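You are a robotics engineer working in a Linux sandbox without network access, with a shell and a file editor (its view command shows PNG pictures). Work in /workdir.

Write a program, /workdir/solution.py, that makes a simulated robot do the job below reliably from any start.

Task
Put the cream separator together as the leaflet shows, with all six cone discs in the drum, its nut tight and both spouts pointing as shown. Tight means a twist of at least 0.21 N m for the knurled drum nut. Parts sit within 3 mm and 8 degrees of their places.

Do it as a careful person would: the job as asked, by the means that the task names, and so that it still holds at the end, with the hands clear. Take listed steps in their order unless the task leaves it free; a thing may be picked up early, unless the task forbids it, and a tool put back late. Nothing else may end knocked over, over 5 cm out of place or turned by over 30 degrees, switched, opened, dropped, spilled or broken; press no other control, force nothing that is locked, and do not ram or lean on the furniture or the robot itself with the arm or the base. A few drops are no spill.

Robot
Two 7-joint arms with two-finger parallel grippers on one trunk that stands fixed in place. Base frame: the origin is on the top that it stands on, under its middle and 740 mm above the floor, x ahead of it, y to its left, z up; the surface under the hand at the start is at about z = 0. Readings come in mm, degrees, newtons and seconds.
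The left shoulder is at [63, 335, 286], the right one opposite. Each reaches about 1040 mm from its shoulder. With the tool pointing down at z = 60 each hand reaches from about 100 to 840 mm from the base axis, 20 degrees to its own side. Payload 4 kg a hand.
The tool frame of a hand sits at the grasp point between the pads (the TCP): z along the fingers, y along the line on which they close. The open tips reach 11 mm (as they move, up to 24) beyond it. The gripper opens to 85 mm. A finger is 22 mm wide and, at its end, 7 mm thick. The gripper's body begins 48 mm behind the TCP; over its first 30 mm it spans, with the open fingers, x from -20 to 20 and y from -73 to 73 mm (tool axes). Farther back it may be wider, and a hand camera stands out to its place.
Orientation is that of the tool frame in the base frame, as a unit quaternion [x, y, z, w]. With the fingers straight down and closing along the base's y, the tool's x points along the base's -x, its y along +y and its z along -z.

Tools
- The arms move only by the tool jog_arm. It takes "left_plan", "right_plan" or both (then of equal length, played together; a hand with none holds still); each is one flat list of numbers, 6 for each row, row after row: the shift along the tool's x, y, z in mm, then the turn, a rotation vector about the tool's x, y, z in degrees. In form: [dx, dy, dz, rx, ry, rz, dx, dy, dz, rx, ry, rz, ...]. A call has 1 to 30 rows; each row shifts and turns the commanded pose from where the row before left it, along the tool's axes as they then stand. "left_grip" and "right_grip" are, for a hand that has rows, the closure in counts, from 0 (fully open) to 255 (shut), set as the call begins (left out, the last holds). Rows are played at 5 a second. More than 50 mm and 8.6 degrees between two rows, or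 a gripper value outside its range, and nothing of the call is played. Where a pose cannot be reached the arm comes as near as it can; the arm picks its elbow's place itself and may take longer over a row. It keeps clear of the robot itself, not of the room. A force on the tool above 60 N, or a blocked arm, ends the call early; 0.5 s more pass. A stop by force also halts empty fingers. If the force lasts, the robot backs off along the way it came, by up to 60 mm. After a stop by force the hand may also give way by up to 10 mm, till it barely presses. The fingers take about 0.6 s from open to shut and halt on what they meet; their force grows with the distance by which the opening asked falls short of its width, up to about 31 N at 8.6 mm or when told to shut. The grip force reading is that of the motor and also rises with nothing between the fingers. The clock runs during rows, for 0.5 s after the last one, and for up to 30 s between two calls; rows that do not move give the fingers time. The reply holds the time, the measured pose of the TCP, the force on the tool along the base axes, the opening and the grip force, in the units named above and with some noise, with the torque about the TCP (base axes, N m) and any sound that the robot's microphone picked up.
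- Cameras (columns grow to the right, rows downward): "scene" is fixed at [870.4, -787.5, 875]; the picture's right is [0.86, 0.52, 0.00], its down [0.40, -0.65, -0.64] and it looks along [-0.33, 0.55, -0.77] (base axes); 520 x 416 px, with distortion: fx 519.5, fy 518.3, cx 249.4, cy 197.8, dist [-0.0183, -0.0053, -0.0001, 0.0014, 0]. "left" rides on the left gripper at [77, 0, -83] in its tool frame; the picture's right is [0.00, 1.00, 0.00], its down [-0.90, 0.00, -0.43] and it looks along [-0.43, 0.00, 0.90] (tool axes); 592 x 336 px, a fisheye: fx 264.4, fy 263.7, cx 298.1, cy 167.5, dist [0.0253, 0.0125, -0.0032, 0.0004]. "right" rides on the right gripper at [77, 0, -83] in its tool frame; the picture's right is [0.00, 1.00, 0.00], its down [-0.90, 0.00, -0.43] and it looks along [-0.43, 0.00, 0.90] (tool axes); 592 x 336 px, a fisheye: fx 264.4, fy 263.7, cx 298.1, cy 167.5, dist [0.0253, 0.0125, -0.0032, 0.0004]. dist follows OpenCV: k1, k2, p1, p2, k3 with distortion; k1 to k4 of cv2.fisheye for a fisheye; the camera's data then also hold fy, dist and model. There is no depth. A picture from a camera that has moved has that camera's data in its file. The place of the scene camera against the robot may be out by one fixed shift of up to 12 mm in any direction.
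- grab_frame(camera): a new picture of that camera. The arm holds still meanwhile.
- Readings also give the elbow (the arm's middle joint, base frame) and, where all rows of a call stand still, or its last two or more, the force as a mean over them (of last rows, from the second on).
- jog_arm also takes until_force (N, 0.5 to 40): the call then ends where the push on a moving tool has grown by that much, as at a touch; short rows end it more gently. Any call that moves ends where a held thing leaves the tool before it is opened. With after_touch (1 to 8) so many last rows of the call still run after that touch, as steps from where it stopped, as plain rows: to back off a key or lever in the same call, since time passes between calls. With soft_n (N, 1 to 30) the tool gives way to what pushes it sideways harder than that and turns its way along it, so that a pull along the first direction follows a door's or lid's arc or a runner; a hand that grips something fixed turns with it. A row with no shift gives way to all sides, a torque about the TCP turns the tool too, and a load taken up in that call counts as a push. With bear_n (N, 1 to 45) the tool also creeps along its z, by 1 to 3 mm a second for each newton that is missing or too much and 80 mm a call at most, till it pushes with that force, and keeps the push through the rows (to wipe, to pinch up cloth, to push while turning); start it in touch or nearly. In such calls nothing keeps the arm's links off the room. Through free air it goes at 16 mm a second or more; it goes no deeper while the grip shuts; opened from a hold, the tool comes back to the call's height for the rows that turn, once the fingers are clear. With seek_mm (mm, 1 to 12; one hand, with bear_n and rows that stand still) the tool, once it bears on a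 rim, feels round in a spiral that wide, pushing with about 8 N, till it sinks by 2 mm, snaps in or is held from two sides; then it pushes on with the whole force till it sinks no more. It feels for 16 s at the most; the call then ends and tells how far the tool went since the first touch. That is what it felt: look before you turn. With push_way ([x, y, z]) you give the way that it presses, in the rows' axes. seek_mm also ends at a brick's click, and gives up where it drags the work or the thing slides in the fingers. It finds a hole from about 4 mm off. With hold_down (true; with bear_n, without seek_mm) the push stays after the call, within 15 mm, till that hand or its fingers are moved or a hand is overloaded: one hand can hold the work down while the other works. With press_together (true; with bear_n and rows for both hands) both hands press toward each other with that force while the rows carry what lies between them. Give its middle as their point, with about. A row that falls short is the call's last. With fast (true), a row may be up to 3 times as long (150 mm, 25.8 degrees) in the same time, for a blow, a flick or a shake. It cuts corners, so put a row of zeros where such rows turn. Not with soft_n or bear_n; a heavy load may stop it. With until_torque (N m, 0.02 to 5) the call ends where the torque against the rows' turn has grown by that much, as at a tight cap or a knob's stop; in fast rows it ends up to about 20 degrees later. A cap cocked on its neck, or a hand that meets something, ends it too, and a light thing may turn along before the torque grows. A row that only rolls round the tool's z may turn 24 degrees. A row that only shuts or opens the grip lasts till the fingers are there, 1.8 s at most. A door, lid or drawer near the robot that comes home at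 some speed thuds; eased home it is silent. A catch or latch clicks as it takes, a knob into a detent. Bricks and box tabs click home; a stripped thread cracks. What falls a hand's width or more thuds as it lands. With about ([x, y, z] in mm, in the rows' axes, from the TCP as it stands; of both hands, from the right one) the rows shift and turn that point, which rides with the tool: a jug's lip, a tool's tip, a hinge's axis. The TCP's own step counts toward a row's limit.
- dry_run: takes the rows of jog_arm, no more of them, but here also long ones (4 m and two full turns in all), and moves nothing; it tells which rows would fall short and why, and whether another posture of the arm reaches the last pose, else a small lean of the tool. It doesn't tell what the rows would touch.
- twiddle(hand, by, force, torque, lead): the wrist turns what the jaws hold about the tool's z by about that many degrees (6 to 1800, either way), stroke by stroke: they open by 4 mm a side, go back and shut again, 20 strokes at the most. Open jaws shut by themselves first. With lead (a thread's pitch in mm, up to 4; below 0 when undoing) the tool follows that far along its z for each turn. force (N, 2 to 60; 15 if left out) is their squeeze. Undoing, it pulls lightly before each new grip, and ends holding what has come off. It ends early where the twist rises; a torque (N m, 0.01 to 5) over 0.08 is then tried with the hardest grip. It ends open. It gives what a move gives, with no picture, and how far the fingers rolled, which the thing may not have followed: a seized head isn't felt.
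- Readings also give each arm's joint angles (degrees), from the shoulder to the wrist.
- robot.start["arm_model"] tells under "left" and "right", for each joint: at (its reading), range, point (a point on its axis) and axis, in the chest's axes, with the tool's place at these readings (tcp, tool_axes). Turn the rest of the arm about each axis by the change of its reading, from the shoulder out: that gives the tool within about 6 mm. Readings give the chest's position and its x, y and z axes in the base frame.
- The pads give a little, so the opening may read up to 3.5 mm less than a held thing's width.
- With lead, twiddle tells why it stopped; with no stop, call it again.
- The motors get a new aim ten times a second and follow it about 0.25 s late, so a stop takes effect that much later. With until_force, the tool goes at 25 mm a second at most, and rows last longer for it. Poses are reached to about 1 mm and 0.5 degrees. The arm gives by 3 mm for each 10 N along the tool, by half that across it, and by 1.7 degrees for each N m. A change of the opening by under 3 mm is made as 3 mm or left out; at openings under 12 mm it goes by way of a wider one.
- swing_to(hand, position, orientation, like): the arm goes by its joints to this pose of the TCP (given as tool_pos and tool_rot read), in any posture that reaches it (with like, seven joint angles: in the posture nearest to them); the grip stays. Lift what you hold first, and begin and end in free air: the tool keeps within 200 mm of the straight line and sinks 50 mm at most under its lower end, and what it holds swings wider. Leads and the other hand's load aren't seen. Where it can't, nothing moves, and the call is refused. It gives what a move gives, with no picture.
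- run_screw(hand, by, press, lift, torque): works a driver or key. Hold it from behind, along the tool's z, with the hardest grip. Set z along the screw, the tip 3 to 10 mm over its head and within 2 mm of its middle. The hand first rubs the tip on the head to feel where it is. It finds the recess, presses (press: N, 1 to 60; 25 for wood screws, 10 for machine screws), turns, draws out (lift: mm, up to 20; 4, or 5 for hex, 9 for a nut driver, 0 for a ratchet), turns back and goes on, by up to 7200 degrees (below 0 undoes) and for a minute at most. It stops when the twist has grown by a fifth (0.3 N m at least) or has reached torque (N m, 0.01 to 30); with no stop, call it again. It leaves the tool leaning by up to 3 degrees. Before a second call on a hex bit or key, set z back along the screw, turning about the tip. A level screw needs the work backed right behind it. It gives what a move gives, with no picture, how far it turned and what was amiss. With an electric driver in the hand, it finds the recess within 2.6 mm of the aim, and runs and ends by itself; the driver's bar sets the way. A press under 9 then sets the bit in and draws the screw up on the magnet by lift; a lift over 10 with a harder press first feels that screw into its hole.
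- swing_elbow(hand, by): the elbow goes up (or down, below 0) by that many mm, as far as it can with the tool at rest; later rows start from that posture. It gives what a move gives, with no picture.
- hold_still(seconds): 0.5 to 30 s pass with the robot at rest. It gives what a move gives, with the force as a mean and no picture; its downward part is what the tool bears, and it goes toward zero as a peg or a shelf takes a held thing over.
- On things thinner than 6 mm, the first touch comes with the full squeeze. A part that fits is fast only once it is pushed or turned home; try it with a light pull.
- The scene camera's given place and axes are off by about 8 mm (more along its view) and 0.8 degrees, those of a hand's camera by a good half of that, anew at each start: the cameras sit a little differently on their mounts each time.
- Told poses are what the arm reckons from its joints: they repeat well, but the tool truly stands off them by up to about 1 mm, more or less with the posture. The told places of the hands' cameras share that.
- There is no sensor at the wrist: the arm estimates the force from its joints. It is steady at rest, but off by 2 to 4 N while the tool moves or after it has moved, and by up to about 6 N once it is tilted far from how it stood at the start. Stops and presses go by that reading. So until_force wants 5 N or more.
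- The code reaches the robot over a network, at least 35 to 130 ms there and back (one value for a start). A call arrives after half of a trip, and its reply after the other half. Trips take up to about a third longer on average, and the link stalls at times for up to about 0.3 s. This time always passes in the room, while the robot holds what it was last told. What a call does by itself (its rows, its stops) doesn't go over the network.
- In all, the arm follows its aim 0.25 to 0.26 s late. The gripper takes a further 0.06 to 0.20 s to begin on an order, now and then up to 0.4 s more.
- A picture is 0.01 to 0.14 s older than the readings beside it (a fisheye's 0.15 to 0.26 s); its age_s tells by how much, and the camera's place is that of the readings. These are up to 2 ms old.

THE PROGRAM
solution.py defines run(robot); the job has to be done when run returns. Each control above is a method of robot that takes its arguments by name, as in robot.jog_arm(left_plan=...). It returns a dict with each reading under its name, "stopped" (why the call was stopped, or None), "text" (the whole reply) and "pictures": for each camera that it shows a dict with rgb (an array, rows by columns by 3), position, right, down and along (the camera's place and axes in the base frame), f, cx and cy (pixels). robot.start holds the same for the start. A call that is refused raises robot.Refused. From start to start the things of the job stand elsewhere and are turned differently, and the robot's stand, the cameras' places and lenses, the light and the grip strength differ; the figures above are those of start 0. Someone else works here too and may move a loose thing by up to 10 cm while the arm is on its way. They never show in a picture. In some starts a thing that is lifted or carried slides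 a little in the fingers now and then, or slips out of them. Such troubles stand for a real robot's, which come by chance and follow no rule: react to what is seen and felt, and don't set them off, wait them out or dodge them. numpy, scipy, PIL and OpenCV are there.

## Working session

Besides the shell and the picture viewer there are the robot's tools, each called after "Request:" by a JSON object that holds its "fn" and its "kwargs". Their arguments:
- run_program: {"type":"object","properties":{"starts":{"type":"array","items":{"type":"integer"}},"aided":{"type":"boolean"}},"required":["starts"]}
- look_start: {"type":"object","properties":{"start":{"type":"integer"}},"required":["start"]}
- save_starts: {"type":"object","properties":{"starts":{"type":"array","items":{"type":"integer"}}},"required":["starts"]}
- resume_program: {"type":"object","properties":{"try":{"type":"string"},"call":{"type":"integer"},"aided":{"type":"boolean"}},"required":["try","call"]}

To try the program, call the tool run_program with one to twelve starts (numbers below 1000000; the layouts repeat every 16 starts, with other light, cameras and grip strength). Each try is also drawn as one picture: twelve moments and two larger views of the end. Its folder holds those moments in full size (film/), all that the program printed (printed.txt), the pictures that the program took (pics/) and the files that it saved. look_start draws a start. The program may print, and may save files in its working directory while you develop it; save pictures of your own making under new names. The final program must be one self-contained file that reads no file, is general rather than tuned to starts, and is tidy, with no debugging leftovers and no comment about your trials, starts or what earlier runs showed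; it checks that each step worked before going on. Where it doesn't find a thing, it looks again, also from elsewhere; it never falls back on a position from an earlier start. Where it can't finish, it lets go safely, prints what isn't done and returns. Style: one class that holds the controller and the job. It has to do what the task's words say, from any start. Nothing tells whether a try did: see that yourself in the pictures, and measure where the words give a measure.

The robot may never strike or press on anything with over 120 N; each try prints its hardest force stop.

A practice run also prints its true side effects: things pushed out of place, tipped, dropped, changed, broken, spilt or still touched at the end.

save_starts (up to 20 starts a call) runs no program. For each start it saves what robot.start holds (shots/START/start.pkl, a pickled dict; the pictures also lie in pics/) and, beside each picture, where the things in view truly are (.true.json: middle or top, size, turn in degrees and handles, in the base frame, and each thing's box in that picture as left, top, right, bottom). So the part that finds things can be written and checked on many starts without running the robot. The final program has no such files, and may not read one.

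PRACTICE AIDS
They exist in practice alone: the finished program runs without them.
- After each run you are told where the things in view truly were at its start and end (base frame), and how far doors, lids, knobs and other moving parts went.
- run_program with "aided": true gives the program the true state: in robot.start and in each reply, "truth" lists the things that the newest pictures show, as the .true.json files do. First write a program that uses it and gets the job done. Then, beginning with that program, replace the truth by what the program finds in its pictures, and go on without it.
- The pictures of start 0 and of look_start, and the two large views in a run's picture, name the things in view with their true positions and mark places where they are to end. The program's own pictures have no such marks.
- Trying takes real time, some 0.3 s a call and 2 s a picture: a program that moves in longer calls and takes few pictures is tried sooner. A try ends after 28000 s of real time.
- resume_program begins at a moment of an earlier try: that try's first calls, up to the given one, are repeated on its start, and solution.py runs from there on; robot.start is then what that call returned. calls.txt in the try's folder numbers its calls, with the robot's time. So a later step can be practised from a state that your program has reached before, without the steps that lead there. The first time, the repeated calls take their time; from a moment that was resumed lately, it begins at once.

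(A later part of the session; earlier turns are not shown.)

```bash
cd /workdir/dev; sed -n 298,570p p5_job.py
```

```text
        if self.sag() > 35:
            self.state = self.robot.swing_elbow(hand=hand, by=self.sag())

    def is_parked(self):
        return SIDE[self.hand] * self.tool()[1, 3] > 400 and self.tool()[2, 3] > 280

    def park(self):
        if not self.is_parked():
            self.travel(PARKED[self.hand])

    def unfold(self):
        """Swings the arm to its parking place, into the elbow-up posture that all plans assume."""
        pose = PARKED[self.hand]
        self.state = self.robot.swing_to(
            hand=self.hand, position=pose[:3, 3].tolist(), like=PARKED_JOINTS[self.hand],
            orientation=Rotation.from_matrix(pose[:3, :3]).as_quat().tolist())

    def use(self, hand):
        """Makes this the working hand, in a good posture and with the other one out of its way."""
        if hand != self.hand:
            self.park()
            self.hand = hand
        if self.sag() > 35 or self.state[f'{hand}_joint angles'][5] < 0:
            self.park()
            self.unfold()

    @contextlib.contextmanager
    def other_hand(self):
        """Lets the idle hand work for a while; the load stays where it is."""
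        hand, load = self.hand, self.load
        self.hand, self.load = OTHER[hand], None
        try:
            yield
        finally:
            self.hand, self.load = hand, load

    # ------------------------------------------------------------------ seeing

    def look(self):
        picture = self.robot.grab_frame(camera=self.hand)['pictures'][self.hand]
        tool = told_pose(picture) @ inverse(MOUNT)
        tool[:3, 3] = self.tool()[:3, 3]
        view = make_view(picture, tool @ self.mount[self.hand], tool, self.opening())
        view.hand = self.hand
        return view

    def view_from(self, hand, tool):
        """A view from about this pose: higher or nearer where the things or the reach ask for it."""
        self.use(hand)
        heights, points = height_map(self.bodies(), 20), hand_points(85)
        for _ in range(30):
            tool = raised(tool, max(25 - headroom(heights, tool, points), 0))
            if slack(hand, tool) > 0:
                self.travel(tool, 85.3)
                break
            tool = within_reach(hand, tool, 12)
        return self.look()

    def tour(self, stations):
        return [self.view_from(hand, shift(x, y, 300) @ pointing_down(yaw)) for hand, x, y, yaw in stations]

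    def sightings(self, views, kind):
        """Where the views may show a thing, with the scores, the likeliest first."""
        free = np.ones(MAP_SIZE, bool)
        if kind not in FIXTURES:
            taken = height_map(self.bodies(without=['leaflet']), 6)
            free = cv2.morphologyEx(taken, cv2.MORPH_CLOSE, np.ones((9, 9))) <= 12
            free &= height_map([(SHAPES['leaflet'], self.known('leaflet').pose)], 14) == 0
        free[:60] = False
        ground, others, fits = self.ground(), self.bodies(without=BOARDS), []
        for guess in candidates(layers_of(views, others), SHAPES[kind], attitudes(kind), free):
            guesses = [guess] if kind in FIXTURES else other_attitudes(views, kind, guess, others)
            fits.append(best_fit(views, kind, guesses, ground, others))
            if fits[-1][1] > CLEAR:
                break
        return ranked(fits)

    def views_round(self, place, height, turns, aside=0):
        """Views of a place from this height, at several turns of the wrist."""
        over = shift(*place[:2], height)
        hand = max(HANDS, key=lambda hand: min(slack(hand, over @ pointing_down(0)), 10)
                   + SIDE[hand] * (place[1] - self.stand[1, 3]) / 100)
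        return [self.view_from(hand, over @ pointing_down(outward(hand, place) + turned) @ shift(aside, 0, 0))
                for turned in turns]

    def close_views(self, place):
        """Three views of a place from close by, from different sides on which little covers it."""
        heights, points, options = height_map(self.bodies(), 20), hand_points(85), []
        around, bodies = place + grid((15, 15), (15, 15), (0, 1)), self.bodies(without=BOARDS)
        leans = [0 * Z, *(lean * heading(way) for lean in (16, 32) for way in range(0, 360, 30))]
        for hand, lean, turned in itertools.product(HANDS, leans, range(-120, 121, 30)):
            level = shift(place) @ turn(lean) @ pointing_down(outward(hand, place) + turned)
            for back in range(130, 300, 20):
                tool = level @ shift(0, 0, -back)
                if headroom(heights, tool, points) > 25:
                    if slack(hand, tool) > 0 and twist(hand, tool) < 150 - norm(lean):
                        eye = (tool @ MOUNT)[:3, 3]
                        merit = -60 * hidden(around, eye, bodies).mean() - norm(lean) / 3 - back / 4
                        options.append((merit, hand, tool, eye - place))
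                    break
        views = []

        def worth(option):
            merit, hand, _, side = option
            apart = [angle_between(side, view.pose[:3, 3] - place) for view in views]
            return merit + min([32, *apart]) + 6 * (hand == self.hand)

        for _ in range(3):
            for _, hand, tool, _ in sorted(options, key=worth, reverse=True):
                if can_get_to(hand, tool, heights):
                    views.append(self.view_from(hand, tool))
                    break
        return views or self.views_round(place, 250, (-90, 0, 90))

    def spot(self, views, kind):
        """The pose of a thing if the views show it; doubtful sightings get a closer look."""
        for pose, score in self.sightings(views, kind):
            if DOUBTFUL < score < 0.55 and kind not in FIXTURES:
                closer, others = self.views_round(pose[:3, 3], 150, (-45, 45)), self.bodies(without=BOARDS)
                guesses = [pose, *other_attitudes(closer, kind, pose, others)]
                pose, score = best_fit(closer, kind, guesses, self.ground(), others)
            if score > SURE:
                return pose
        return None

    def search(self, views, kind):
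        """Looks for a thing that stands: in the views, then in new ones from all over."""
        for views in itertools.chain([views], map(self.tour, TOURS)):
            pose = self.spot(views, kind)
            if pose is not None:
                return pose
        raise LookupError(f'the {kind} is nowhere to be seen')

    def leads(self, views, kind):
        """Where the views may show a fallen part, with the scores, the likeliest first."""
        others, supports, fits = self.bodies(without=BOARDS), [self.ground(), self.heap()], []
        covers, free = [(SHAPES['stand'][1:], self.stand), *others[1:]], np.ones(MAP_SIZE, bool)
        free[:50] = free[-20:] = False
        for guess in candidates(layers_of(views, covers), main_body(kind), fallen_attitudes(kind), free, 6):
            nearest = nearest_views(views, guess, 3)
            fits.append(fit_anyhow(nearest, kind, middle_of(kind, guess), 18, supports, others))
            if fits[-1][1] > CLEAR:
                break
        return ranked(fits)

    def examine(self, kind, place, extent, support):
        """Fits a part, in whatever attitude, to three close views of a place."""
        views, others = self.close_views(place), self.bodies(without=BOARDS)
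        pose, score = fit_anyhow(views, kind, place, extent, [support, self.heap()], others)
        level = rests(SHAPES[kind], pose, self.ground())[:2][-1]
        if gap(SHAPES[kind], pose, level) < 3:
            pose = refine(views, SHAPES[kind], level, FLAT, others, (3, 2))[0]
        return pose, score - 0.6 * max(showing_through(views, SHAPES[kind], pose, others) - 0.2, 0)

    def likely_spots(self, step, place):
        """Where a lost part may be: on the machine, round the place of its loss, then all over."""
        seat = raised(self.stand @ step.seat, step.proud)
        level = apply(seat, skin_of(SHAPES[step.kind]))[:, 2].min()
        on_machine = middle_of(step.kind, seat), 36, np.full(MAP_SIZE, level)
        over_machine = norm((place - seat[:3, 3])[:2]) < 60
        if over_machine:
            yield on_machine
        for stations in (None, *TOURS):
            views = self.tour(stations) if stations else self.views_round(place, 250, (-120, 0, 120), 50)
            for pose, score in self.leads(views, step.kind)[:3]:
                if score > DOUBTFUL:
                    yield middle_of(step.kind, pose), 10, self.ground()
            if not (stations or over_machine):
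                yield on_machine

    def hunt(self, step, place):
        """Looks for a part that may lie anyhow, till it shows clearly or there is nowhere left."""
        pose, score = None, 0
        for spot in self.likely_spots(step, place):
            pose, score = best_of((pose, score), self.examine(step.kind, *spot))
            if score > CLEAR:
                break
        if score < SURE:
            raise LookupError(f'the {step.kind} is nowhere to be seen')
        return pose

    def retrieve(self, step):
        """Finds a lost part. One that fell onto its seat counts as let go there."""
        pose = self.hunt(step, self.lost.place)
        if self.lost.release and misfit(step, inverse(self.stand) @ pose) < step.proud + 10:
            self.released = self.lost.release
        else:
            self.things.insert(0, SimpleNamespace(kind=step.kind, pose=pose, fallen=True))
        self.lost = None

    def calibrate_camera(self):
        """Views the stand at three turns of the wrist, which tells how the camera is mounted."""
        middle = outward(self.hand, self.stand[:3, 3])
        place = self.stand[:3, 3] - 25 * heading(middle) + 195 * Z
        views = []
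        for turned in (-120, 0, 120):
            self.travel(shift(place) @ pointing_down(middle + turned))
            views.append(self.look())
        guess = nudged(views, SHAPES['stand'], self.stand, (), grid((10, 1), (10, 1), (0, 1)))
        mount, stand = calibrate(views, guess, self.mount[self.hand])
        score = min(refine([view], SHAPES['stand'], stand, [0.01] * 6, (), [2])[1] for view in views)
        if score < DOUBTFUL:
            self.park()
            raise RuntimeError('the stand is not where it was')
        self.mount[self.hand], self.stand = mount, stand
        return score

    def survey(self):
        """Finds the stand, calibrates both hand cameras on it, then finds all the rest."""
        self.stand, self.things = None, []
        for self.hand in HANDS:
            self.unfold()
        views = self.tour(TOURS[0])
        for hand in HANDS:
            self.mount[hand] = mount_from_pads([view for view in views if view.hand == hand])
        for view in views:
            view.pose = view.tool @ self.mount[view.hand]
        self.stand = self.search(views, 'stand')
        for hand in HANDS:
            self.use(hand)
            self.calibrate_camera()
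        for view in views:
            view.pose = view.tool @ self.mount[view.hand]
        for kind in FIXTURES[1:] + LOOSE_PARTS:
            pose = self.search(views, kind)
            for name, offset in ON_RACK if kind == 'full rack' else [(kind, np.eye(4))]:
                self.remember(name, pose @ offset)

    def locate(self, thing):
        """Measures a part from close by; tells how far it is from where it was thought to be."""
        views, shape, others = [self.look()], SHAPES[thing.kind], self.bodies(thing, BOARDS)
        turns = np.outer(range(-12, 13, 3) if thing.kind == 'crank' else [0], Z)
        reach = 5 if thing.fallen else 12
        guess = nudged(views, shape, thing.pose, others, grid((reach, 1), (reach, 1), (0, 1)), turns)
        if thing.fallen:
            pose, score = rated(views, shape, guess, FLAT, others)
        else:
            pose, score = best_fit(views, thing.kind, [guess], self.ground(), others)
            if 'spout' in thing.kind and score > SURE:
                pose, score = aimed(views, thing.kind, pose, others)
        if score < (DOUBTFUL if thing.fallen else SURE):
            self.mislay(thing)
            raise RuntimeError(f'the {thing.kind} is no longer where it was')
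        before, thing.pose = thing.pose, pose
        return gap(shape, before, pose)

    def mislay(self, thing):
        self.forget(thing)
        self.lose(thing.pose)

    def sight_machine(self, view, others):
        """Measures the stand, which is loose, and tells how well it shows."""
        whole = merged((shape, inverse(self.stand) @ pose) for shape, pose in self.machine())
        spread = (1, 1, 0.3, 0.02, 0.02, 0.5)
        fit = refine([view], whole, self.stand, spread, others, (3, 2))
        for extents, good in (([16], 0.42), ([110, 16], 0.33)):
            if fit[1] < good:
                guess = self.stand
                for extent in extents:
                    offsets = grid((extent, 1 + extent // 100), (extent, 1 + extent // 100), (0, 1))
                    guess = nudged([view], whole, guess, others, offsets, np.outer(range(-9, 10, 3), Z))
                fit = best_of(fit, refine([view], whole, guess, (2, 2, *spread[2:5], 4), others, (3, 2, 2)))
        if fit[1] < 0.3:
            raise RuntimeError('the stand is not where it was')
        self.stand = fit[0]
        return fit[1]

    def sight_load(self, view, swivel):
        """Measures how the part sits between the fingers, and tells how well it shows."""
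        kind, others = self.load.kind, self.bodies(without=BOARDS)
        pads = view.tool @ shift(0, 0, tip_reach(self.load.grip.width) - 5)
        shape, before = SHAPES[kind], view.tool @ self.load.held
        spread, axes, pinch = (2, 1, 1, 1, swivel, min(swivel, 1)), pads[:3, :3].T, pads[:3, 3]
```

```bash
cd /workdir/dev; sed -n 570,842p p5_job.py
```

```text
        spread, axes, pinch = (2, 1, 1, 1, swivel, min(swivel, 1)), pads[:3, :3].T, pads[:3, 3]
        pose, score = refine([view], shape, before, spread, others, (4, 2, 2), pads)
        tilted = grid((2, 1), (1, 1), (2, 1)), grid((9, 3), (2 * swivel, 3), (6, 3))
        slid = grid((14, 1), (0, 1), (14, 1)), grid((0, 1), (8 * swivel, 4), (0, 1))
        bar = score + 0.03
        for offsets, turns in (tilted, slid) if score < 0.45 else ():
            guess = nudged([view], shape, before, others, offsets @ axes, turns @ axes, pinch, TOLL)
            fit = refine([view], shape, guess, spread, others, (3, 2, 2), pads)
            worth = fit[1] - TOLL * norm(apply(fit[0] @ inverse(before), pinch) - pinch)
            if worth > bar:
                (pose, score), bar = fit, worth
        if score < 0.28:
            self.load.unseen += 1
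            self.load.gone |= kind == 'sealing ring'
            raise RuntimeError(f'the {kind} does not show between the fingers')
        if 'spout' in kind:
            turned, shown = aimed([view], kind, pose, others)
            pose = turned if shown > SURE else pose
        self.load.held = inverse(view.tool) @ pose
        return score

    def sight_offered(self, thing, views):
        """Measures a part that is held out, in views of both hands."""
        shape, (offering, taking) = SHAPES[thing.kind], views
        others = [*self.machine(), *offering.hand_bodies, *taking.hand_bodies]
        guess = nudged(views, shape, thing.pose, others, grid(*[(4.5, 1.5)] * 3))
        pose, score = refine(views, shape, guess, (3, 3, 3, 4, 4, 4), others, (4, 3, 2))
        if score < DOUBTFUL:
            raise RuntimeError(f'the {thing.kind} does not show to the other hand')
        thing.pose = pose
        return score

    def sight_seated(self, step, height=0):
        """Measures a part that was let go at its seat; in doubt, looks from elsewhere too."""
        shape, spread, views = SHAPES[step.kind], (1, 1, 2, 2, 2, 4), []
        for turned in (None, -50, 50):
            if turned is None and norm((self.tool() - self.stand)[:2, 3]) < 150:
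                views.append(self.look())
            else:
                yaw = outward(self.hand, self.stand[:3, 3]) + (turned or 0)
                views.append(self.view_from(self.hand, shift(self.stand[:3, 3]) @ pointing_down(yaw)))
            self.sight_machine(views[-1], [(shape, raised(self.stand @ step.seat, height))])
            seat, others = raised(self.stand @ step.seat, height), self.machine()
            pose, score = refine(views, shape, seat, spread, others, (4, 3, 2), seat)
            if score < 0.48:
                guess = nudged(views, shape, seat, others, grid((3, 1), (3, 1), (7, 1)) + (6 - height / 2) * Z,
                               grid((8, 2), (8, 2), (0, 1)), toll=TOLL)
                askew, shown = refine(views, shape, guess, spread, others, (3, 2, 2), guess)
                if shown - TOLL * norm((askew - seat)[:3, 3]) > score:
                    pose, score = askew, shown
            if 'spout' in step.kind and score > 0.4:
                pose, score = aimed(views, step.kind, pose, others)
            home = misfit(step, inverse(self.stand) @ raised(pose, -height)) < step.leeway + height / 2
            if score > 0.4 and (home or len(views) > 1):
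                return pose
        self.lose(self.stand, self.released)
        raise RuntimeError(f'the {step.kind} does not show in its place')

    # ------------------------------------------------------------------ picking up

    def way_in(self, step):
        return self.stand[:3, :3] @ step.way

    def seat_for(self, step, held, yaw, before=0):
        """The tool's pose that puts a part held like this on its seat, or so far before it."""
        tool = self.stand @ step.seat @ inverse(held)
        if step.round:
            tool = turn(Z * (yaw - bearing(tool[:3, 0])), self.stand[:3, 3]) @ tool
        return shift(-self.way_in(step) * before) @ tool

    def yaw_at_stand(self, hand, step, grip, held, heights):
        """The wrist's yaw that suits a part held like this best at the stand, and its merit."""
        middle, points, options = outward(hand, self.stand[:3, 3]), hand_points(grip.width), []
        if not grip.to_seat:
            return NO_WAY, middle
        top = max(apply(pose, skin_of(shape))[:, 2].max() for shape, pose in self.machine()[-2:])
        over = max(step.entry, (top - step.seat[2, 3]) * -step.way[2]) + 22
        for turned in range(-135, 136, 15) if step.round else [0]:
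            poses = [self.seat_for(step, held, middle + turned, before) for before in (0, over)]
            spare = min(min(slack(hand, pose), headroom(heights, pose, points), 10) for pose in poses)
            options.append((spare - abs(turned) / 60 if spare >= 0 else NO_WAY, middle + turned))
        return max(options)

    def judge(self, step, thing=None):
        """A function that tells how well a grasp of a part suits a hand at the stand."""
        heights, merits = height_map(self.bodies(thing)[len(self.machine()):], 6), {}

        def merit_at_stand(hand, grip, grasp):
            held = inverse(grasp)
            key = (hand, grip.to_seat, *(held[:, 2:] if step.round else held).round(2).ravel())
            if key not in merits:
                merits[key] = self.yaw_at_stand(hand, step, grip, held, heights)[0]
            return merits[key]

        return merit_at_stand

    def plans(self, step, thing):
        """Each hand, grasp and opening of the fingers with which a part can be picked up."""
        posts = [(SHAPES[other.kind], other.pose) for other in self.things if other.kind in POSTS
                 and norm((other.pose - thing.pose)[:2, 3]) > 8]
        around = self.bodies(thing, POSTS) + posts
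        maps = [height_map(around, margin) for margin in (2, 6, 12)]
        skin, merit_at_stand = apply(thing.pose, skin_of(SHAPES[thing.kind])), self.judge(step, thing)
        options = [*grasps(step), *(rescue_grasps(step.kind, thing.pose) if thing.fallen else ())]
        for hand, play, (grip, grasp, way, awkward) in itertools.product(HANDS, (18, 9), options):
            tool, up, wide = thing.pose @ grasp, thing.pose[:3, :3] @ way, min(grip.width + play, 85.3)
            if (up[2] < 0.2 or lean_of(tool) > STEEPEST or slack(hand, tool) < 0
                    or lean_of(tool) > 35 and twist(hand, tool) > 110):
                continue
            points = np.vstack([hand_points(wide), hand_points(grip.width)])
            above = shift(up * max((skin @ up).max() + 22 - (apply(tool, points) @ up).min(), 32)) @ tool
            ease = min(min(slack(hand, pose), headroom(maps[0], np.eye(4), arm_points(hand, pose)) / 2)
                       for pose in (tool, above))
            room = sum(min(headroom(heights, tool, points) + grip.press, headroom(heights, above, points)) > 0.5
                       for heights in maps)
            if ease < 0 or not room:
                continue
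            yaw, at_stand = bearing(tool[:3, 0]), merit_at_stand(hand, grip, grasp)
            repeats = sum(old.hand == hand and abs(wrap(old.yaw - yaw)) < 25 for old in self.tried)
            merit = (at_stand + min(ease, 10) + 8 * room + play / 2 - 0.7 * awkward - 3 * repeats
                     - abs(wrap(yaw - outward(hand, tool[:3, 3]))) / 40 + 0.5 * (hand == self.hand))
            yield SimpleNamespace(merit=merit, hand=hand, grip=grip, grasp=grasp, wide=wide, yaw=yaw,
                                  direct=at_stand > NO_WAY, back=inverse(tool) @ above)

    def plan(self, step, thing):
        """The best of the plans; for a fallen part, one after which the other hand can take over."""
        plans = sorted(self.plans(step, thing), key=lambda plan: -plan.merit)
        heights, sorts = height_map(self.bodies(), 16), {}
        for plan in plans:
            sort = (plan.hand, plan.grip.width, plan.grip.tips, *(4 * plan.grasp[2, :3]).round())
            if sort not in sorts and can_get_to(plan.hand, thing.pose @ plan.grasp @ plan.back, heights):
                sorts[sort] = plan
                if (plan.direct or plan.grip in step.grips
                        or self.meeting(step, plan.hand, plan.grip, inverse(plan.grasp))):
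                    return plan
        return next(iter(sorts.values() or ([] if thing.fallen else plans)), None)

    def meeting(self, step, giver, held_by, held):
        """A plan for the other hand to take a part that is held like this, and the part's pose for it."""
        hand, skin, plans = OTHER[giver], skin_of(SHAPES[step.kind])[::3], []
        merit_at_stand, heights = self.judge(step), height_map(self.bodies(), 30)
        for play, (grip, grasp, _, awkward) in itertools.product((18, 9), grasps(step)):
            wide = min(grip.width + play, 85.3)
            if wide > grip.width + 8 and angle_between((held @ grasp)[:3, 2], Z) > 70:
                merit = merit_at_stand(hand, grip, grasp) + play - 0.7 * awkward
                plans.append(SimpleNamespace(merit=merit, hand=hand, grip=grip, grasp=grasp, wide=wide,
                                             back=shift(0, 0, -60)))
        found = []
        for plan in sorted(plans, key=lambda plan: -plan.merit):
            if len(found) > 8 or found and plan.merit < found[0].merit - 30:
                break
            if not (fouls(plan.wide, apply(inverse(plan.grasp), skin))
                    or hands_clash(held @ plan.grasp, held_by.width, (plan.wide, plan.grip.width))):
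                tools = {giver: inverse(held), hand: plan.grasp}
                poses = [(pose, ease) for pose, ease in meeting_poses(step.kind, tools)
                         if all(headroom(heights, pose @ tool, hand_points(85)) > 30 for tool in tools.values())]
                if poses:
                    plan.pose, ease = best_of(*poses)
                    plan.merit += ease
                    found.append(plan)
        return max(found, key=lambda plan: plan.merit, default=None)

    def ways_to_drag(self, thing):
        """Fingertips' poses on a part and ways from there, each with how crowded it is at the end."""
        shape, middle, points = SHAPES[thing.kind], middle_of(thing.kind, thing.pose), hand_points(0)
        skin, top = apply(thing.pose, skin_of(shape)[::3]), height_map([(shape, thing.pose)], 4)
        bare, near, far = (height_map(self.bodies(thing), margin) for margin in (0, 4, 40))
        lowest = min(headroom(bare, np.eye(4), skin), 0) - 3
        for hand, direction, lean in itertools.product(HANDS, range(0, 360, 20), (0, 15, 30)):
            way = heading(direction)
            tool = shift(middle) @ turn(np.cross(Z, way) * lean) @ pointing_down(outward(hand, middle))
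            tool = raised(tool, -headroom(top, tool, points))
            if all(slack(hand, step @ tool) > 0 and headroom(near, step @ tool, points) > -2
                   and headroom(bare, step, skin) > lowest
                   for step in (shift(way * length) for length in range(0, DRAG + 1, 10))):
                outlying = norm((middle + DRAG * way - (500, -100, 0)) * (1, 0.3, 0)) / 8
                yield far[cells_of(skin + DRAG * way)].mean() + outlying + lean / 5, hand, tool, way

    def drag(self, thing):
        """Draws a part that no hand can take toward the open table."""
        levels = apply(thing.pose, skin_of(SHAPES[thing.kind]))[:, 2]
        heights = height_map(self.bodies(), 16)
        for _, hand, tool, way in sorted(self.ways_to_drag(thing), key=lambda option: option[0]):
            if levels.min() < 40 and can_get_to(hand, raised(tool, 12), heights):
                self.use(hand)
                self.travel(raised(tool, 12), 0)
                self.push(raised(tool, -np.ptp(levels)), -Z, 6)
                stroke = [shift(way * length) @ self.tool() for length in range(0, DRAG + 1, 5)]
                self.bear_down(4, rows_along(stroke))
                self.move(raised(self.tool(), levels.max() + 50 - self.tool()[2, 3]), step=25)
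                return

    def approach(self, step):
        """Brings a hand before the part and measures it; gives the part and the plan for it."""
        thing = self.known(step.kind)
        for _ in range(3):
            plan = self.plan(step, thing)
            if plan is None:
                if thing.fallen:
                    self.drag(thing)
                self.mislay(thing)
                break
            self.tried.append(plan)
            self.use(plan.hand)
            self.travel(thing.pose @ plan.grasp @ plan.back, plan.wide)
            if self.locate(thing) < 5:
                return thing, plan
        raise RuntimeError(f'no hand can take the {step.kind} as it lies')

    def close_on(self, thing, plan):
        """Moves the open fingers round a part and shuts them; gives the load that this makes."""
        tool = thing.pose @ plan.grasp
        above = tool @ plan.back
        self.move(above, step=20)
        if self.push(tool, unit((tool - above)[:3, 3]), 10) > 4:
            self.move(above, step=20)
            raise RuntimeError(f'the fingers met something on their way to the {thing.kind}')
        self.settle(tool)
        if thing.kind == 'sealing ring':
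            self.pinch_lightly(55.6)
        else:
            self.set_fingers(0)
        if not self.holds(plan.grip):
            self.set_fingers(plan.wide)
            self.move(above, step=20)
            raise RuntimeError(f'the fingers did not close on the {thing.kind}')
        return SimpleNamespace(kind=thing.kind, grip=plan.grip, back=plan.back, source=thing, places=[],
                               held=inverse(self.tool()) @ thing.pose, gone=False, unseen=0, offers=0,
                               leniency=0)

    def pick(self, step):
        thing, plan = self.approach(step)
        self.load, by_rescue = self.close_on(thing, plan), plan.grip not in step.grips
        self.forget(thing)
        if step.kind == 'sealing ring':
            self.lift_ring(step)
        way = unit(self.tool()[:3, :3] @ plan.back[:3, 3]) if thing.fallen and not by_rescue else Z
        if not self.move(shift(32 * way) @ self.tool(), step=16) or not self.carries():
            raise RuntimeError(f'the {step.kind} did not come up')
        if by_rescue:
            self.sight_load(self.look(), 4)

    def pinch_lightly(self, opening):
        """Closes on soft rubber again and again, till the motor only just feels it."""
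        for _ in range(14):
            forces = []
            for _ in range(3):
                self.set_fingers(opening)
                forces.append(self.state[f'{self.hand}_finger_force'])
            if 0.25 < np.mean(forces) < 0.8:
                return
            opening += 0.33 * np.sign(np.mean(forces) - 0.5)
            self.set_fingers(opening + 5)

    def lift_ring(self, step):
        """Lifts the ring a little; if it has slid down the pads, it is put back for a new grip."""
        low, shape = self.tool(), SHAPES[step.kind]
        self.move(raised(low, 16))
        view, others = self.look(), self.bodies(without=BOARDS)
        wanted = view.tool @ self.load.held
        guess = nudged([view], shape, raised(wanted, -8), others, grid((3, 1), (3, 1), (9, 1)))
        pose, score = refine([view], shape, guess, (2, 2, 2, 2, 2, 0.1), others, (3, 2, 2))
        sunk = (wanted - pose)[2, 3]
        if score > 0.35 and sunk < 3.5 and tilt_of(inverse(wanted) @ pose) < 8:
            return
        self.move(raised(low, np.clip(sunk + 4, 0, 16)), step=8, rest=1)
        self.things.insert(0, self.load.source)
        self.let_go()
        self.move(raised(low, 35))
        raise RuntimeError('the sealing ring slid in the fingers')

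    # ------------------------------------------------------------------ changing the grip
```

```bash
cd /workdir/dev; cat p1_geom.py p2_shapes.py
```

```text
"""Assembles the cream separator from its loose parts, in the leaflet's order.

Every part is described as a few solids. The hand cameras find a part by matching the outline
of those solids to the edges in their pictures: on the table, in the hand and in its place.
Lengths are in mm, angles in degrees, poses are 4 x 4 matrices in the base frame.
"""
import contextlib
import functools
import itertools
from types import SimpleNamespace

import cv2
import numpy as np
from scipy.spatial.transform import Rotation

X, Y, Z = np.eye(3)


# ---------------------------------------------------------------------------------- geometry

def dot(a, b):
    return np.einsum('...i,...i->...', a, b)


def norm(v):
    return np.sqrt(dot(v, v))


def unit(v):
    return v / (norm(v)[..., None] + 1e-12)


def wrap(angle):
    return (angle + 180) % 360 - 180


def heading(angle):
    return np.array([np.cos(np.radians(angle)), np.sin(np.radians(angle)), 0.0])


def bearing(v):
    return np.degrees(np.arctan2(v[1], v[0]))


def angle_between(a, b):
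    return np.degrees(np.arctan2(norm(np.cross(a, b)), np.dot(a, b)))


def shift(*offset):
    pose = np.eye(4)
    pose[:3, 3] = np.ravel(offset)
    return pose


def turn(vector, about=(0, 0, 0)):
    """The turn by a rotation vector about a point."""
    pose = np.eye(4)
    pose[:3, :3] = Rotation.from_rotvec(np.array(vector, float), degrees=True).as_matrix()
    pose[:3, 3] = about - pose[:3, :3] @ about
    return pose


def rotation_vector(pose):
    return Rotation.from_matrix(pose[:3, :3]).as_rotvec(degrees=True)


def swing(a, b):
    """The rotation vector of the shortest turn that takes direction a to direction b."""
    normal = np.cross(a, b)
    if norm(normal) < 1e-9:
        normal = np.cross(a, X if abs(a[0]) < 0.9 else Y)
    return unit(normal) * angle_between(a, b)


def inverse(pose):
    return np.linalg.inv(pose)


def apply(pose, points):
    return np.asarray(points, float) @ pose[:3, :3].T + pose[:3, 3]


def tilt_of(pose):
    return angle_between(pose[:3, 2], Z)


def grid(*ranges):
    """All offsets within these (extent, step) ranges along x, y and z."""
    axes = [np.arange(-(extent // step), extent // step + 1) * step for extent, step in ranges]
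    return np.stack(np.meshgrid(*axes), -1).reshape(-1, 3).astype(float)


def pointing_down(yaw):
    """The tool's attitude with the fingers down and the camera on the side of that bearing."""
    return turn(Z * yaw) @ turn(X * 180)


# ---------------------------------------------------------------------------------- solids

def solid(paint, profile, core=(0, 0), at=(0, 0, 0), axis=Z):
    """A closed profile of (radius, height) points, swept round an axis or round a rectangle."""
    profile, core = np.array(profile, float), np.array(core, float)
    pose = shift(at) @ turn(swing(Z, unit(np.array(axis, float))))
    radius = profile[:, 0].max()
    per_quarter = int(np.clip(radius / 2, 2 if core.any() else 4, 16))
    spine, outward = [], []
    for quarter in range(4):
        corner, after = (core * np.sign(heading(90 * q + 45)[:2]) for q in (quarter, quarter + 1))
        straight = int(np.ceil(norm(after - corner) / 4))
        for k in range(per_quarter):
            spine.append(corner)
            outward.append(heading(90 * (quarter + k / per_quarter)))
        for k in range(straight + bool(straight)):
            spine.append(corner + (after - corner) * k / straight)
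            outward.append(heading(90 * (quarter + 1)))
    spine, outward = np.pad(spine, ((0, 0), (0, 1))), np.array(outward)

    def sweep(radius_height):
        r, z = np.array(radius_height).T[:, :, None, None]
        return r * outward + z * Z

    sides = np.roll(profile, -1, axis=0) - profile
    normals = unit(sides)[:, ::-1] * (1, -1)
    before = np.roll(normals, 1, axis=0)
    sharp = ((normals * before).sum(1) < 0.9) & (profile[:, 0] > 0)
    skin = [(start + side * (k + 0.5) / n, normal)
            for start, side, normal in zip(profile, sides, normals)
            for n in [int(np.ceil(norm(side) / 3.5))] for k in range(n)
            if start[0] + abs(side[0]) > 0]
    skin_points, skin_normals = np.array(skin).transpose(1, 0, 2)

    lid = grid((core[0], 3), (core[1], 3), (0, 1)) + Z * profile[:, 1].max()
    cloud = (spine + sweep(skin_points)).reshape(-1, 3)
    low = profile[:, 1].min() - 1
    section = np.zeros((int(4 * (np.ptp(profile[:, 1]) + 2)) + 1, int(4 * radius) + 6), np.uint8)
    cv2.fillPoly(section, [np.round((profile - (0, low)) * 4).astype(np.int32)], 1)
    section = cv2.erode(section, np.ones((5, 5), np.uint8), borderType=cv2.BORDER_REPLICATE)
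    return SimpleNamespace(
        paint=paint, pose=pose, profile=profile, core=core, low=low, section=section.astype(bool),
        middle=apply(pose, Z * (low + 1 + np.ptp(profile[:, 1]) / 2)),
        size=np.hypot(radius + np.hypot(*core), np.ptp(profile[:, 1]) / 2),
        creases=spine + sweep(profile[sharp]), along=np.cross(Z, outward),
        faces=np.array([sweep(before[sharp]), sweep(normals[sharp])]),
        evenly=np.arange(len(spine)) % np.clip(radius // profile[sharp, :1], 1, 4) == 0,
        skin=spine + sweep(skin_points), normals=sweep(skin_normals),
        uphill=sweep(skin_normals[:, ::-1] * (-1, 1)),
        cloud=np.vstack([cloud, (spine + sweep(profile)).reshape(-1, 3), lid[:len(lid) * core.any()]]))


def rod(paint, radius, low, high, **where):
    return solid(paint, [(0, low), (radius, low), (radius, high), (0, high)], **where)


def block(paint, half_x, half_y, low, high, rounding=0.8, **where):
    return rod(paint, rounding, low, high, core=(half_x - rounding, half_y - rounding), **where)


def inside(piece, points):
    """Which points, in the solid's own frame, lie within it."""
    across = np.maximum(np.abs(points[..., :2]) - piece.core, 0)
    rows = np.clip((points[..., 2] - piece.low) * 4 + 0.5, 0, len(piece.section) - 1)
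    columns = np.minimum(np.hypot(across[..., 0], across[..., 1]) * 4 + 0.5,
                         piece.section.shape[1] - 1)
    return piece.section[rows.astype(int), columns.astype(int)]


def hidden(points, eye, bodies):
    """Which points lie behind one of the bodies, each a shape and its pose, seen from the eye."""
    covered = np.zeros(len(points), bool)
    rays = unit(eye - points)
    for shape, pose in bodies:
        for piece in shape:
            offset = apply(pose, piece.middle) - points
            abreast = dot(offset, rays)
            half_chord = np.sqrt(np.maximum(piece.size ** 2 - dot(offset, offset) + abreast ** 2, 0))
            near = np.flatnonzero((half_chord > 0) & (abreast + half_chord > 1) & ~covered)
            if len(near):
                steps = np.linspace(np.maximum(abreast - half_chord, 1)[near],
                                    (abreast + half_chord)[near], int(piece.size) + 8).T
                march = points[near, None] + steps[..., None] * rays[near, None]
                covered[near] = inside(piece, apply(inverse(pose @ piece.pose), march)).any(1)
    return covered


def outline(shape, pose, eye, others=()):
    """Points and directions of the creases and silhouettes that the eye sees of a shape."""
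    points, directions = [], []
    for piece in shape:
        frame = pose @ piece.pose
        local = apply(inverse(frame), eye)
        sight = local - piece.creases
        facing = (dot(sight, piece.faces) > 0).any(0) & piece.evenly
        found = [piece.creases[facing]]
        along = [np.broadcast_to(piece.along, piece.creases.shape)[facing]]
        side = dot(local - piece.skin, piece.normals)
        ring, k = np.nonzero(side * np.roll(side, -1, axis=1) < 0)
        after = (k + 1) % side.shape[1]
        share = (side[ring, k] / (side[ring, k] - side[ring, after]))[:, None]
        found.append(piece.skin[ring, k] * (1 - share) + piece.skin[ring, after] * share)
        along.append(piece.uphill[ring, k])
        points.append(apply(frame, np.vstack(found)))
        directions.append(np.vstack(along) @ frame[:3, :3].T)
    points, directions = np.vstack(points), np.vstack(directions)
    seen = ~hidden(points, eye, [(shape, pose), *others])
    return points[seen], directions[seen]


def merged(bodies):
    """Several bodies as one shape."""
    return [SimpleNamespace(**{**vars(piece), 'pose': pose @ piece.pose, 'middle': apply(pose, piece.middle)})
            for shape, pose in bodies for piece in shape]


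def skin_of(shape):
    return np.vstack([apply(piece.pose, piece.cloud) for piece in shape])


def gap(shape, pose, other):
    """The farthest that a point of a shape lies apart between two poses."""
    points = skin_of(shape)[::20]
    return norm(apply(pose, points) - apply(other, points)).max()


def raised(pose, height):
    return shift(Z * height) @ pose


def surface(piece, pose, count):
    """About so many points on a solid's surface, with their normals."""
    frame = pose @ piece.pose
    points, normals = piece.skin.reshape(-1, 3), piece.normals.reshape(-1, 3)
    chosen = np.random.default_rng(0).permutation(len(points))[:count]
    return apply(frame, points[chosen]), normals[chosen] @ frame[:3, :3].T


# ---------------------------------------------------------------------------------- the parts

def cup(paint, height, floor=()):
    """The wall that both spouts and the float chamber share: a skirt below and a lip on top."""
    return solid(paint, [(40.3, 0), (43.7, 0), (43.7, height - 6), (39.7, height - 6),
                         (39.7, height - 1), (39.2, height - 0.4), (36.2, height - 0.4),
                         (36.2, height - 10), (40.3, height - 10), *floor])


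def pipe(paint, height):
    return rod(paint, 7.9, 0, 59.5, at=(42, 0, height), axis=(1, 0, -0.18))


SHAPES = {
    'stand': [block('red', 59.5, 74.8, 2.5, 10, rounding=24),
              solid('red', [(0, 10), (44.7, 10), (35.5, 22), (33.5, 28), (32.5, 38), (32.5, 93.6),
                            (46, 93.6), (46, 99.6), (39.6, 99.6), (39.6, 104.4), (37.5, 106.5),
                            (0, 106.5)]),
              rod('pale', 9.1, 106.5, 111.7), block('pale', 3.8, 3.8, 111.7, 123.3),
              rod('red', 16, 28, 50, at=(0, 0, 74.4), axis=X),
              block('pale', 4.3, 4.3, 50, 81.8, at=(0, 0, 74.4), axis=X)],
    'crank': [block('red', 10.5, 10.5, 0, 24.7, rounding=1.3),
              block('red', 25.6, 6.8, 17, 24.8, at=(36.2, 0, 0)),
              solid('black', [(0, 24.8), (6.6, 24.8), (10.7, 31.5), (10.7, 63.8), (6.7, 69),
                              (0, 69)], at=(54, 0, 0))],
    'drum bottom': [solid('pale', [(0, 0), (15, 0), (15, 8), (29, 8), (29, 16), (11, 18),
                                   (11, 31.5), (8, 31.5), (8, 79.7), (6, 83), (0, 83)])],
    'sealing ring': [solid('black', [(24, 0), (29, 0), (29, 4), (24, 4)])],
    'cone disc': [solid('pale', [(22, 0), (24, 0), (24, 1.8), (12.6, 16), (8.6, 16), (8.6, 13.5),
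                                  (11, 13.5)])],
    'drum hood': [solid('pale', [(26, 0), (29.1, 0), (29.1, 28.8), (15.6, 45.3), (15.6, 49.2),
                                  (8.6, 49.2), (8.6, 45), (12, 45), (26, 27)])],
    'drum nut': [solid('yellow', [(8.3, 0), (14.1, 0), (14.1, 12), (8.3, 12)])],
    'skim milk spout': [cup('blue', 68), pipe('blue', 43.6)],
    'cream spout': [cup('yellow', 42, [(40.3, 14), (17.9, 27), (17.9, 25), (40.3, 12)]),
                    pipe('yellow', 20)],
    'float chamber': [cup('pale', 42, [(40.3, 11.7), (26.9, 11.7), (26.9, 16.7), (23, 16.7),
                                        (23, 11.7), (0, 11.7), (0, 9), (40.3, 9)])],
    'float': [solid('red', [(0, 0), (19, 0), (22, 2.6), (22, 10.8), (5.7, 12.4), (5.7, 27),
                            (4.5, 28), (0, 28)])],
    'milk tank': [solid('pale', [(40.3, 0), (43.6, 0), (43.6, 8.6), (66.5, 43.5), (70.3, 53),
                                  (74, 85), (70.6, 85), (67.2, 54), (63.5, 44.5), (42.1, 11.7),
                                  (0, 11.7), (0, 9), (40.3, 9)]),
                  solid('pale', [(5.8, 11.7), (10, 11.7), (10, 29), (5.8, 29)])],
    'tap': [solid('black', [(0, 74.7), (7, 74.7), (10.8, 77.7), (10.8, 90.8), (8.8, 92.8),
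                            (0, 92.8)]),
            rod('pale', 4.7, 0, 74.7)],
    'plinth': [rod('wood', 26.2, -12, 0)],
    'holder': [rod('wood', 14.2, 0, 22)],
    'peg': [solid('wood', [(0, -11), (14, -11), (14, 0), (7.5, 0), (7.5, 23), (0, 23)])],
    'rack': [block('wood', 160, 125, 0, 10, rounding=12)],
    'tray': [block('wood', 165, 155, 0, 10, rounding=12)],
    'leaflet': [block('pale', 160, 210, -1, 0, at=(-93, 0, 131), axis=(131, 0, 93))],
}
ON_RACK = [('rack', np.eye(4)),
           *((kind, shift(-40, 0, 22)) for kind in ('plinth', 'sealing ring')),
           *((kind, shift(-120, 85, 10)) for kind in ('holder', 'tap')),
           *((kind, shift(x, y, 21)) for x in (40, 120) for y in (85, 0, -85)
             for kind in ('peg', 'cone disc'))]
SHAPES['full rack'] = merged((SHAPES[kind], pose) for kind, pose in ON_RACK)
BOARDS, POSTS = ('rack', 'tray'), ('plinth', 'holder', 'peg')
FIXTURES = ('stand', 'full rack', 'tray', 'leaflet')


def tip_reach(opening):
    """How far the fingertips stand beyond the tool's centre point at this opening."""
    return np.sqrt(57.15 ** 2 - (opening / 2 - 5) ** 2) - 32.5


PAD = block('black', 11, 3.35, -36.4, 0, rounding=0.3)
KNUCKLE = block('black', 20, 18, -70, -27)


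def fingers(tool, opening, piece=PAD):
    """Both pads, or both knuckles, as bodies."""
    aside = opening / 2 + piece.core[1] + piece.profile[1, 0] + (0.3 if piece is PAD else 2)
    return [([piece], tool @ shift(0, side * aside, tip_reach(opening))) for side in (-1, 1)]
```

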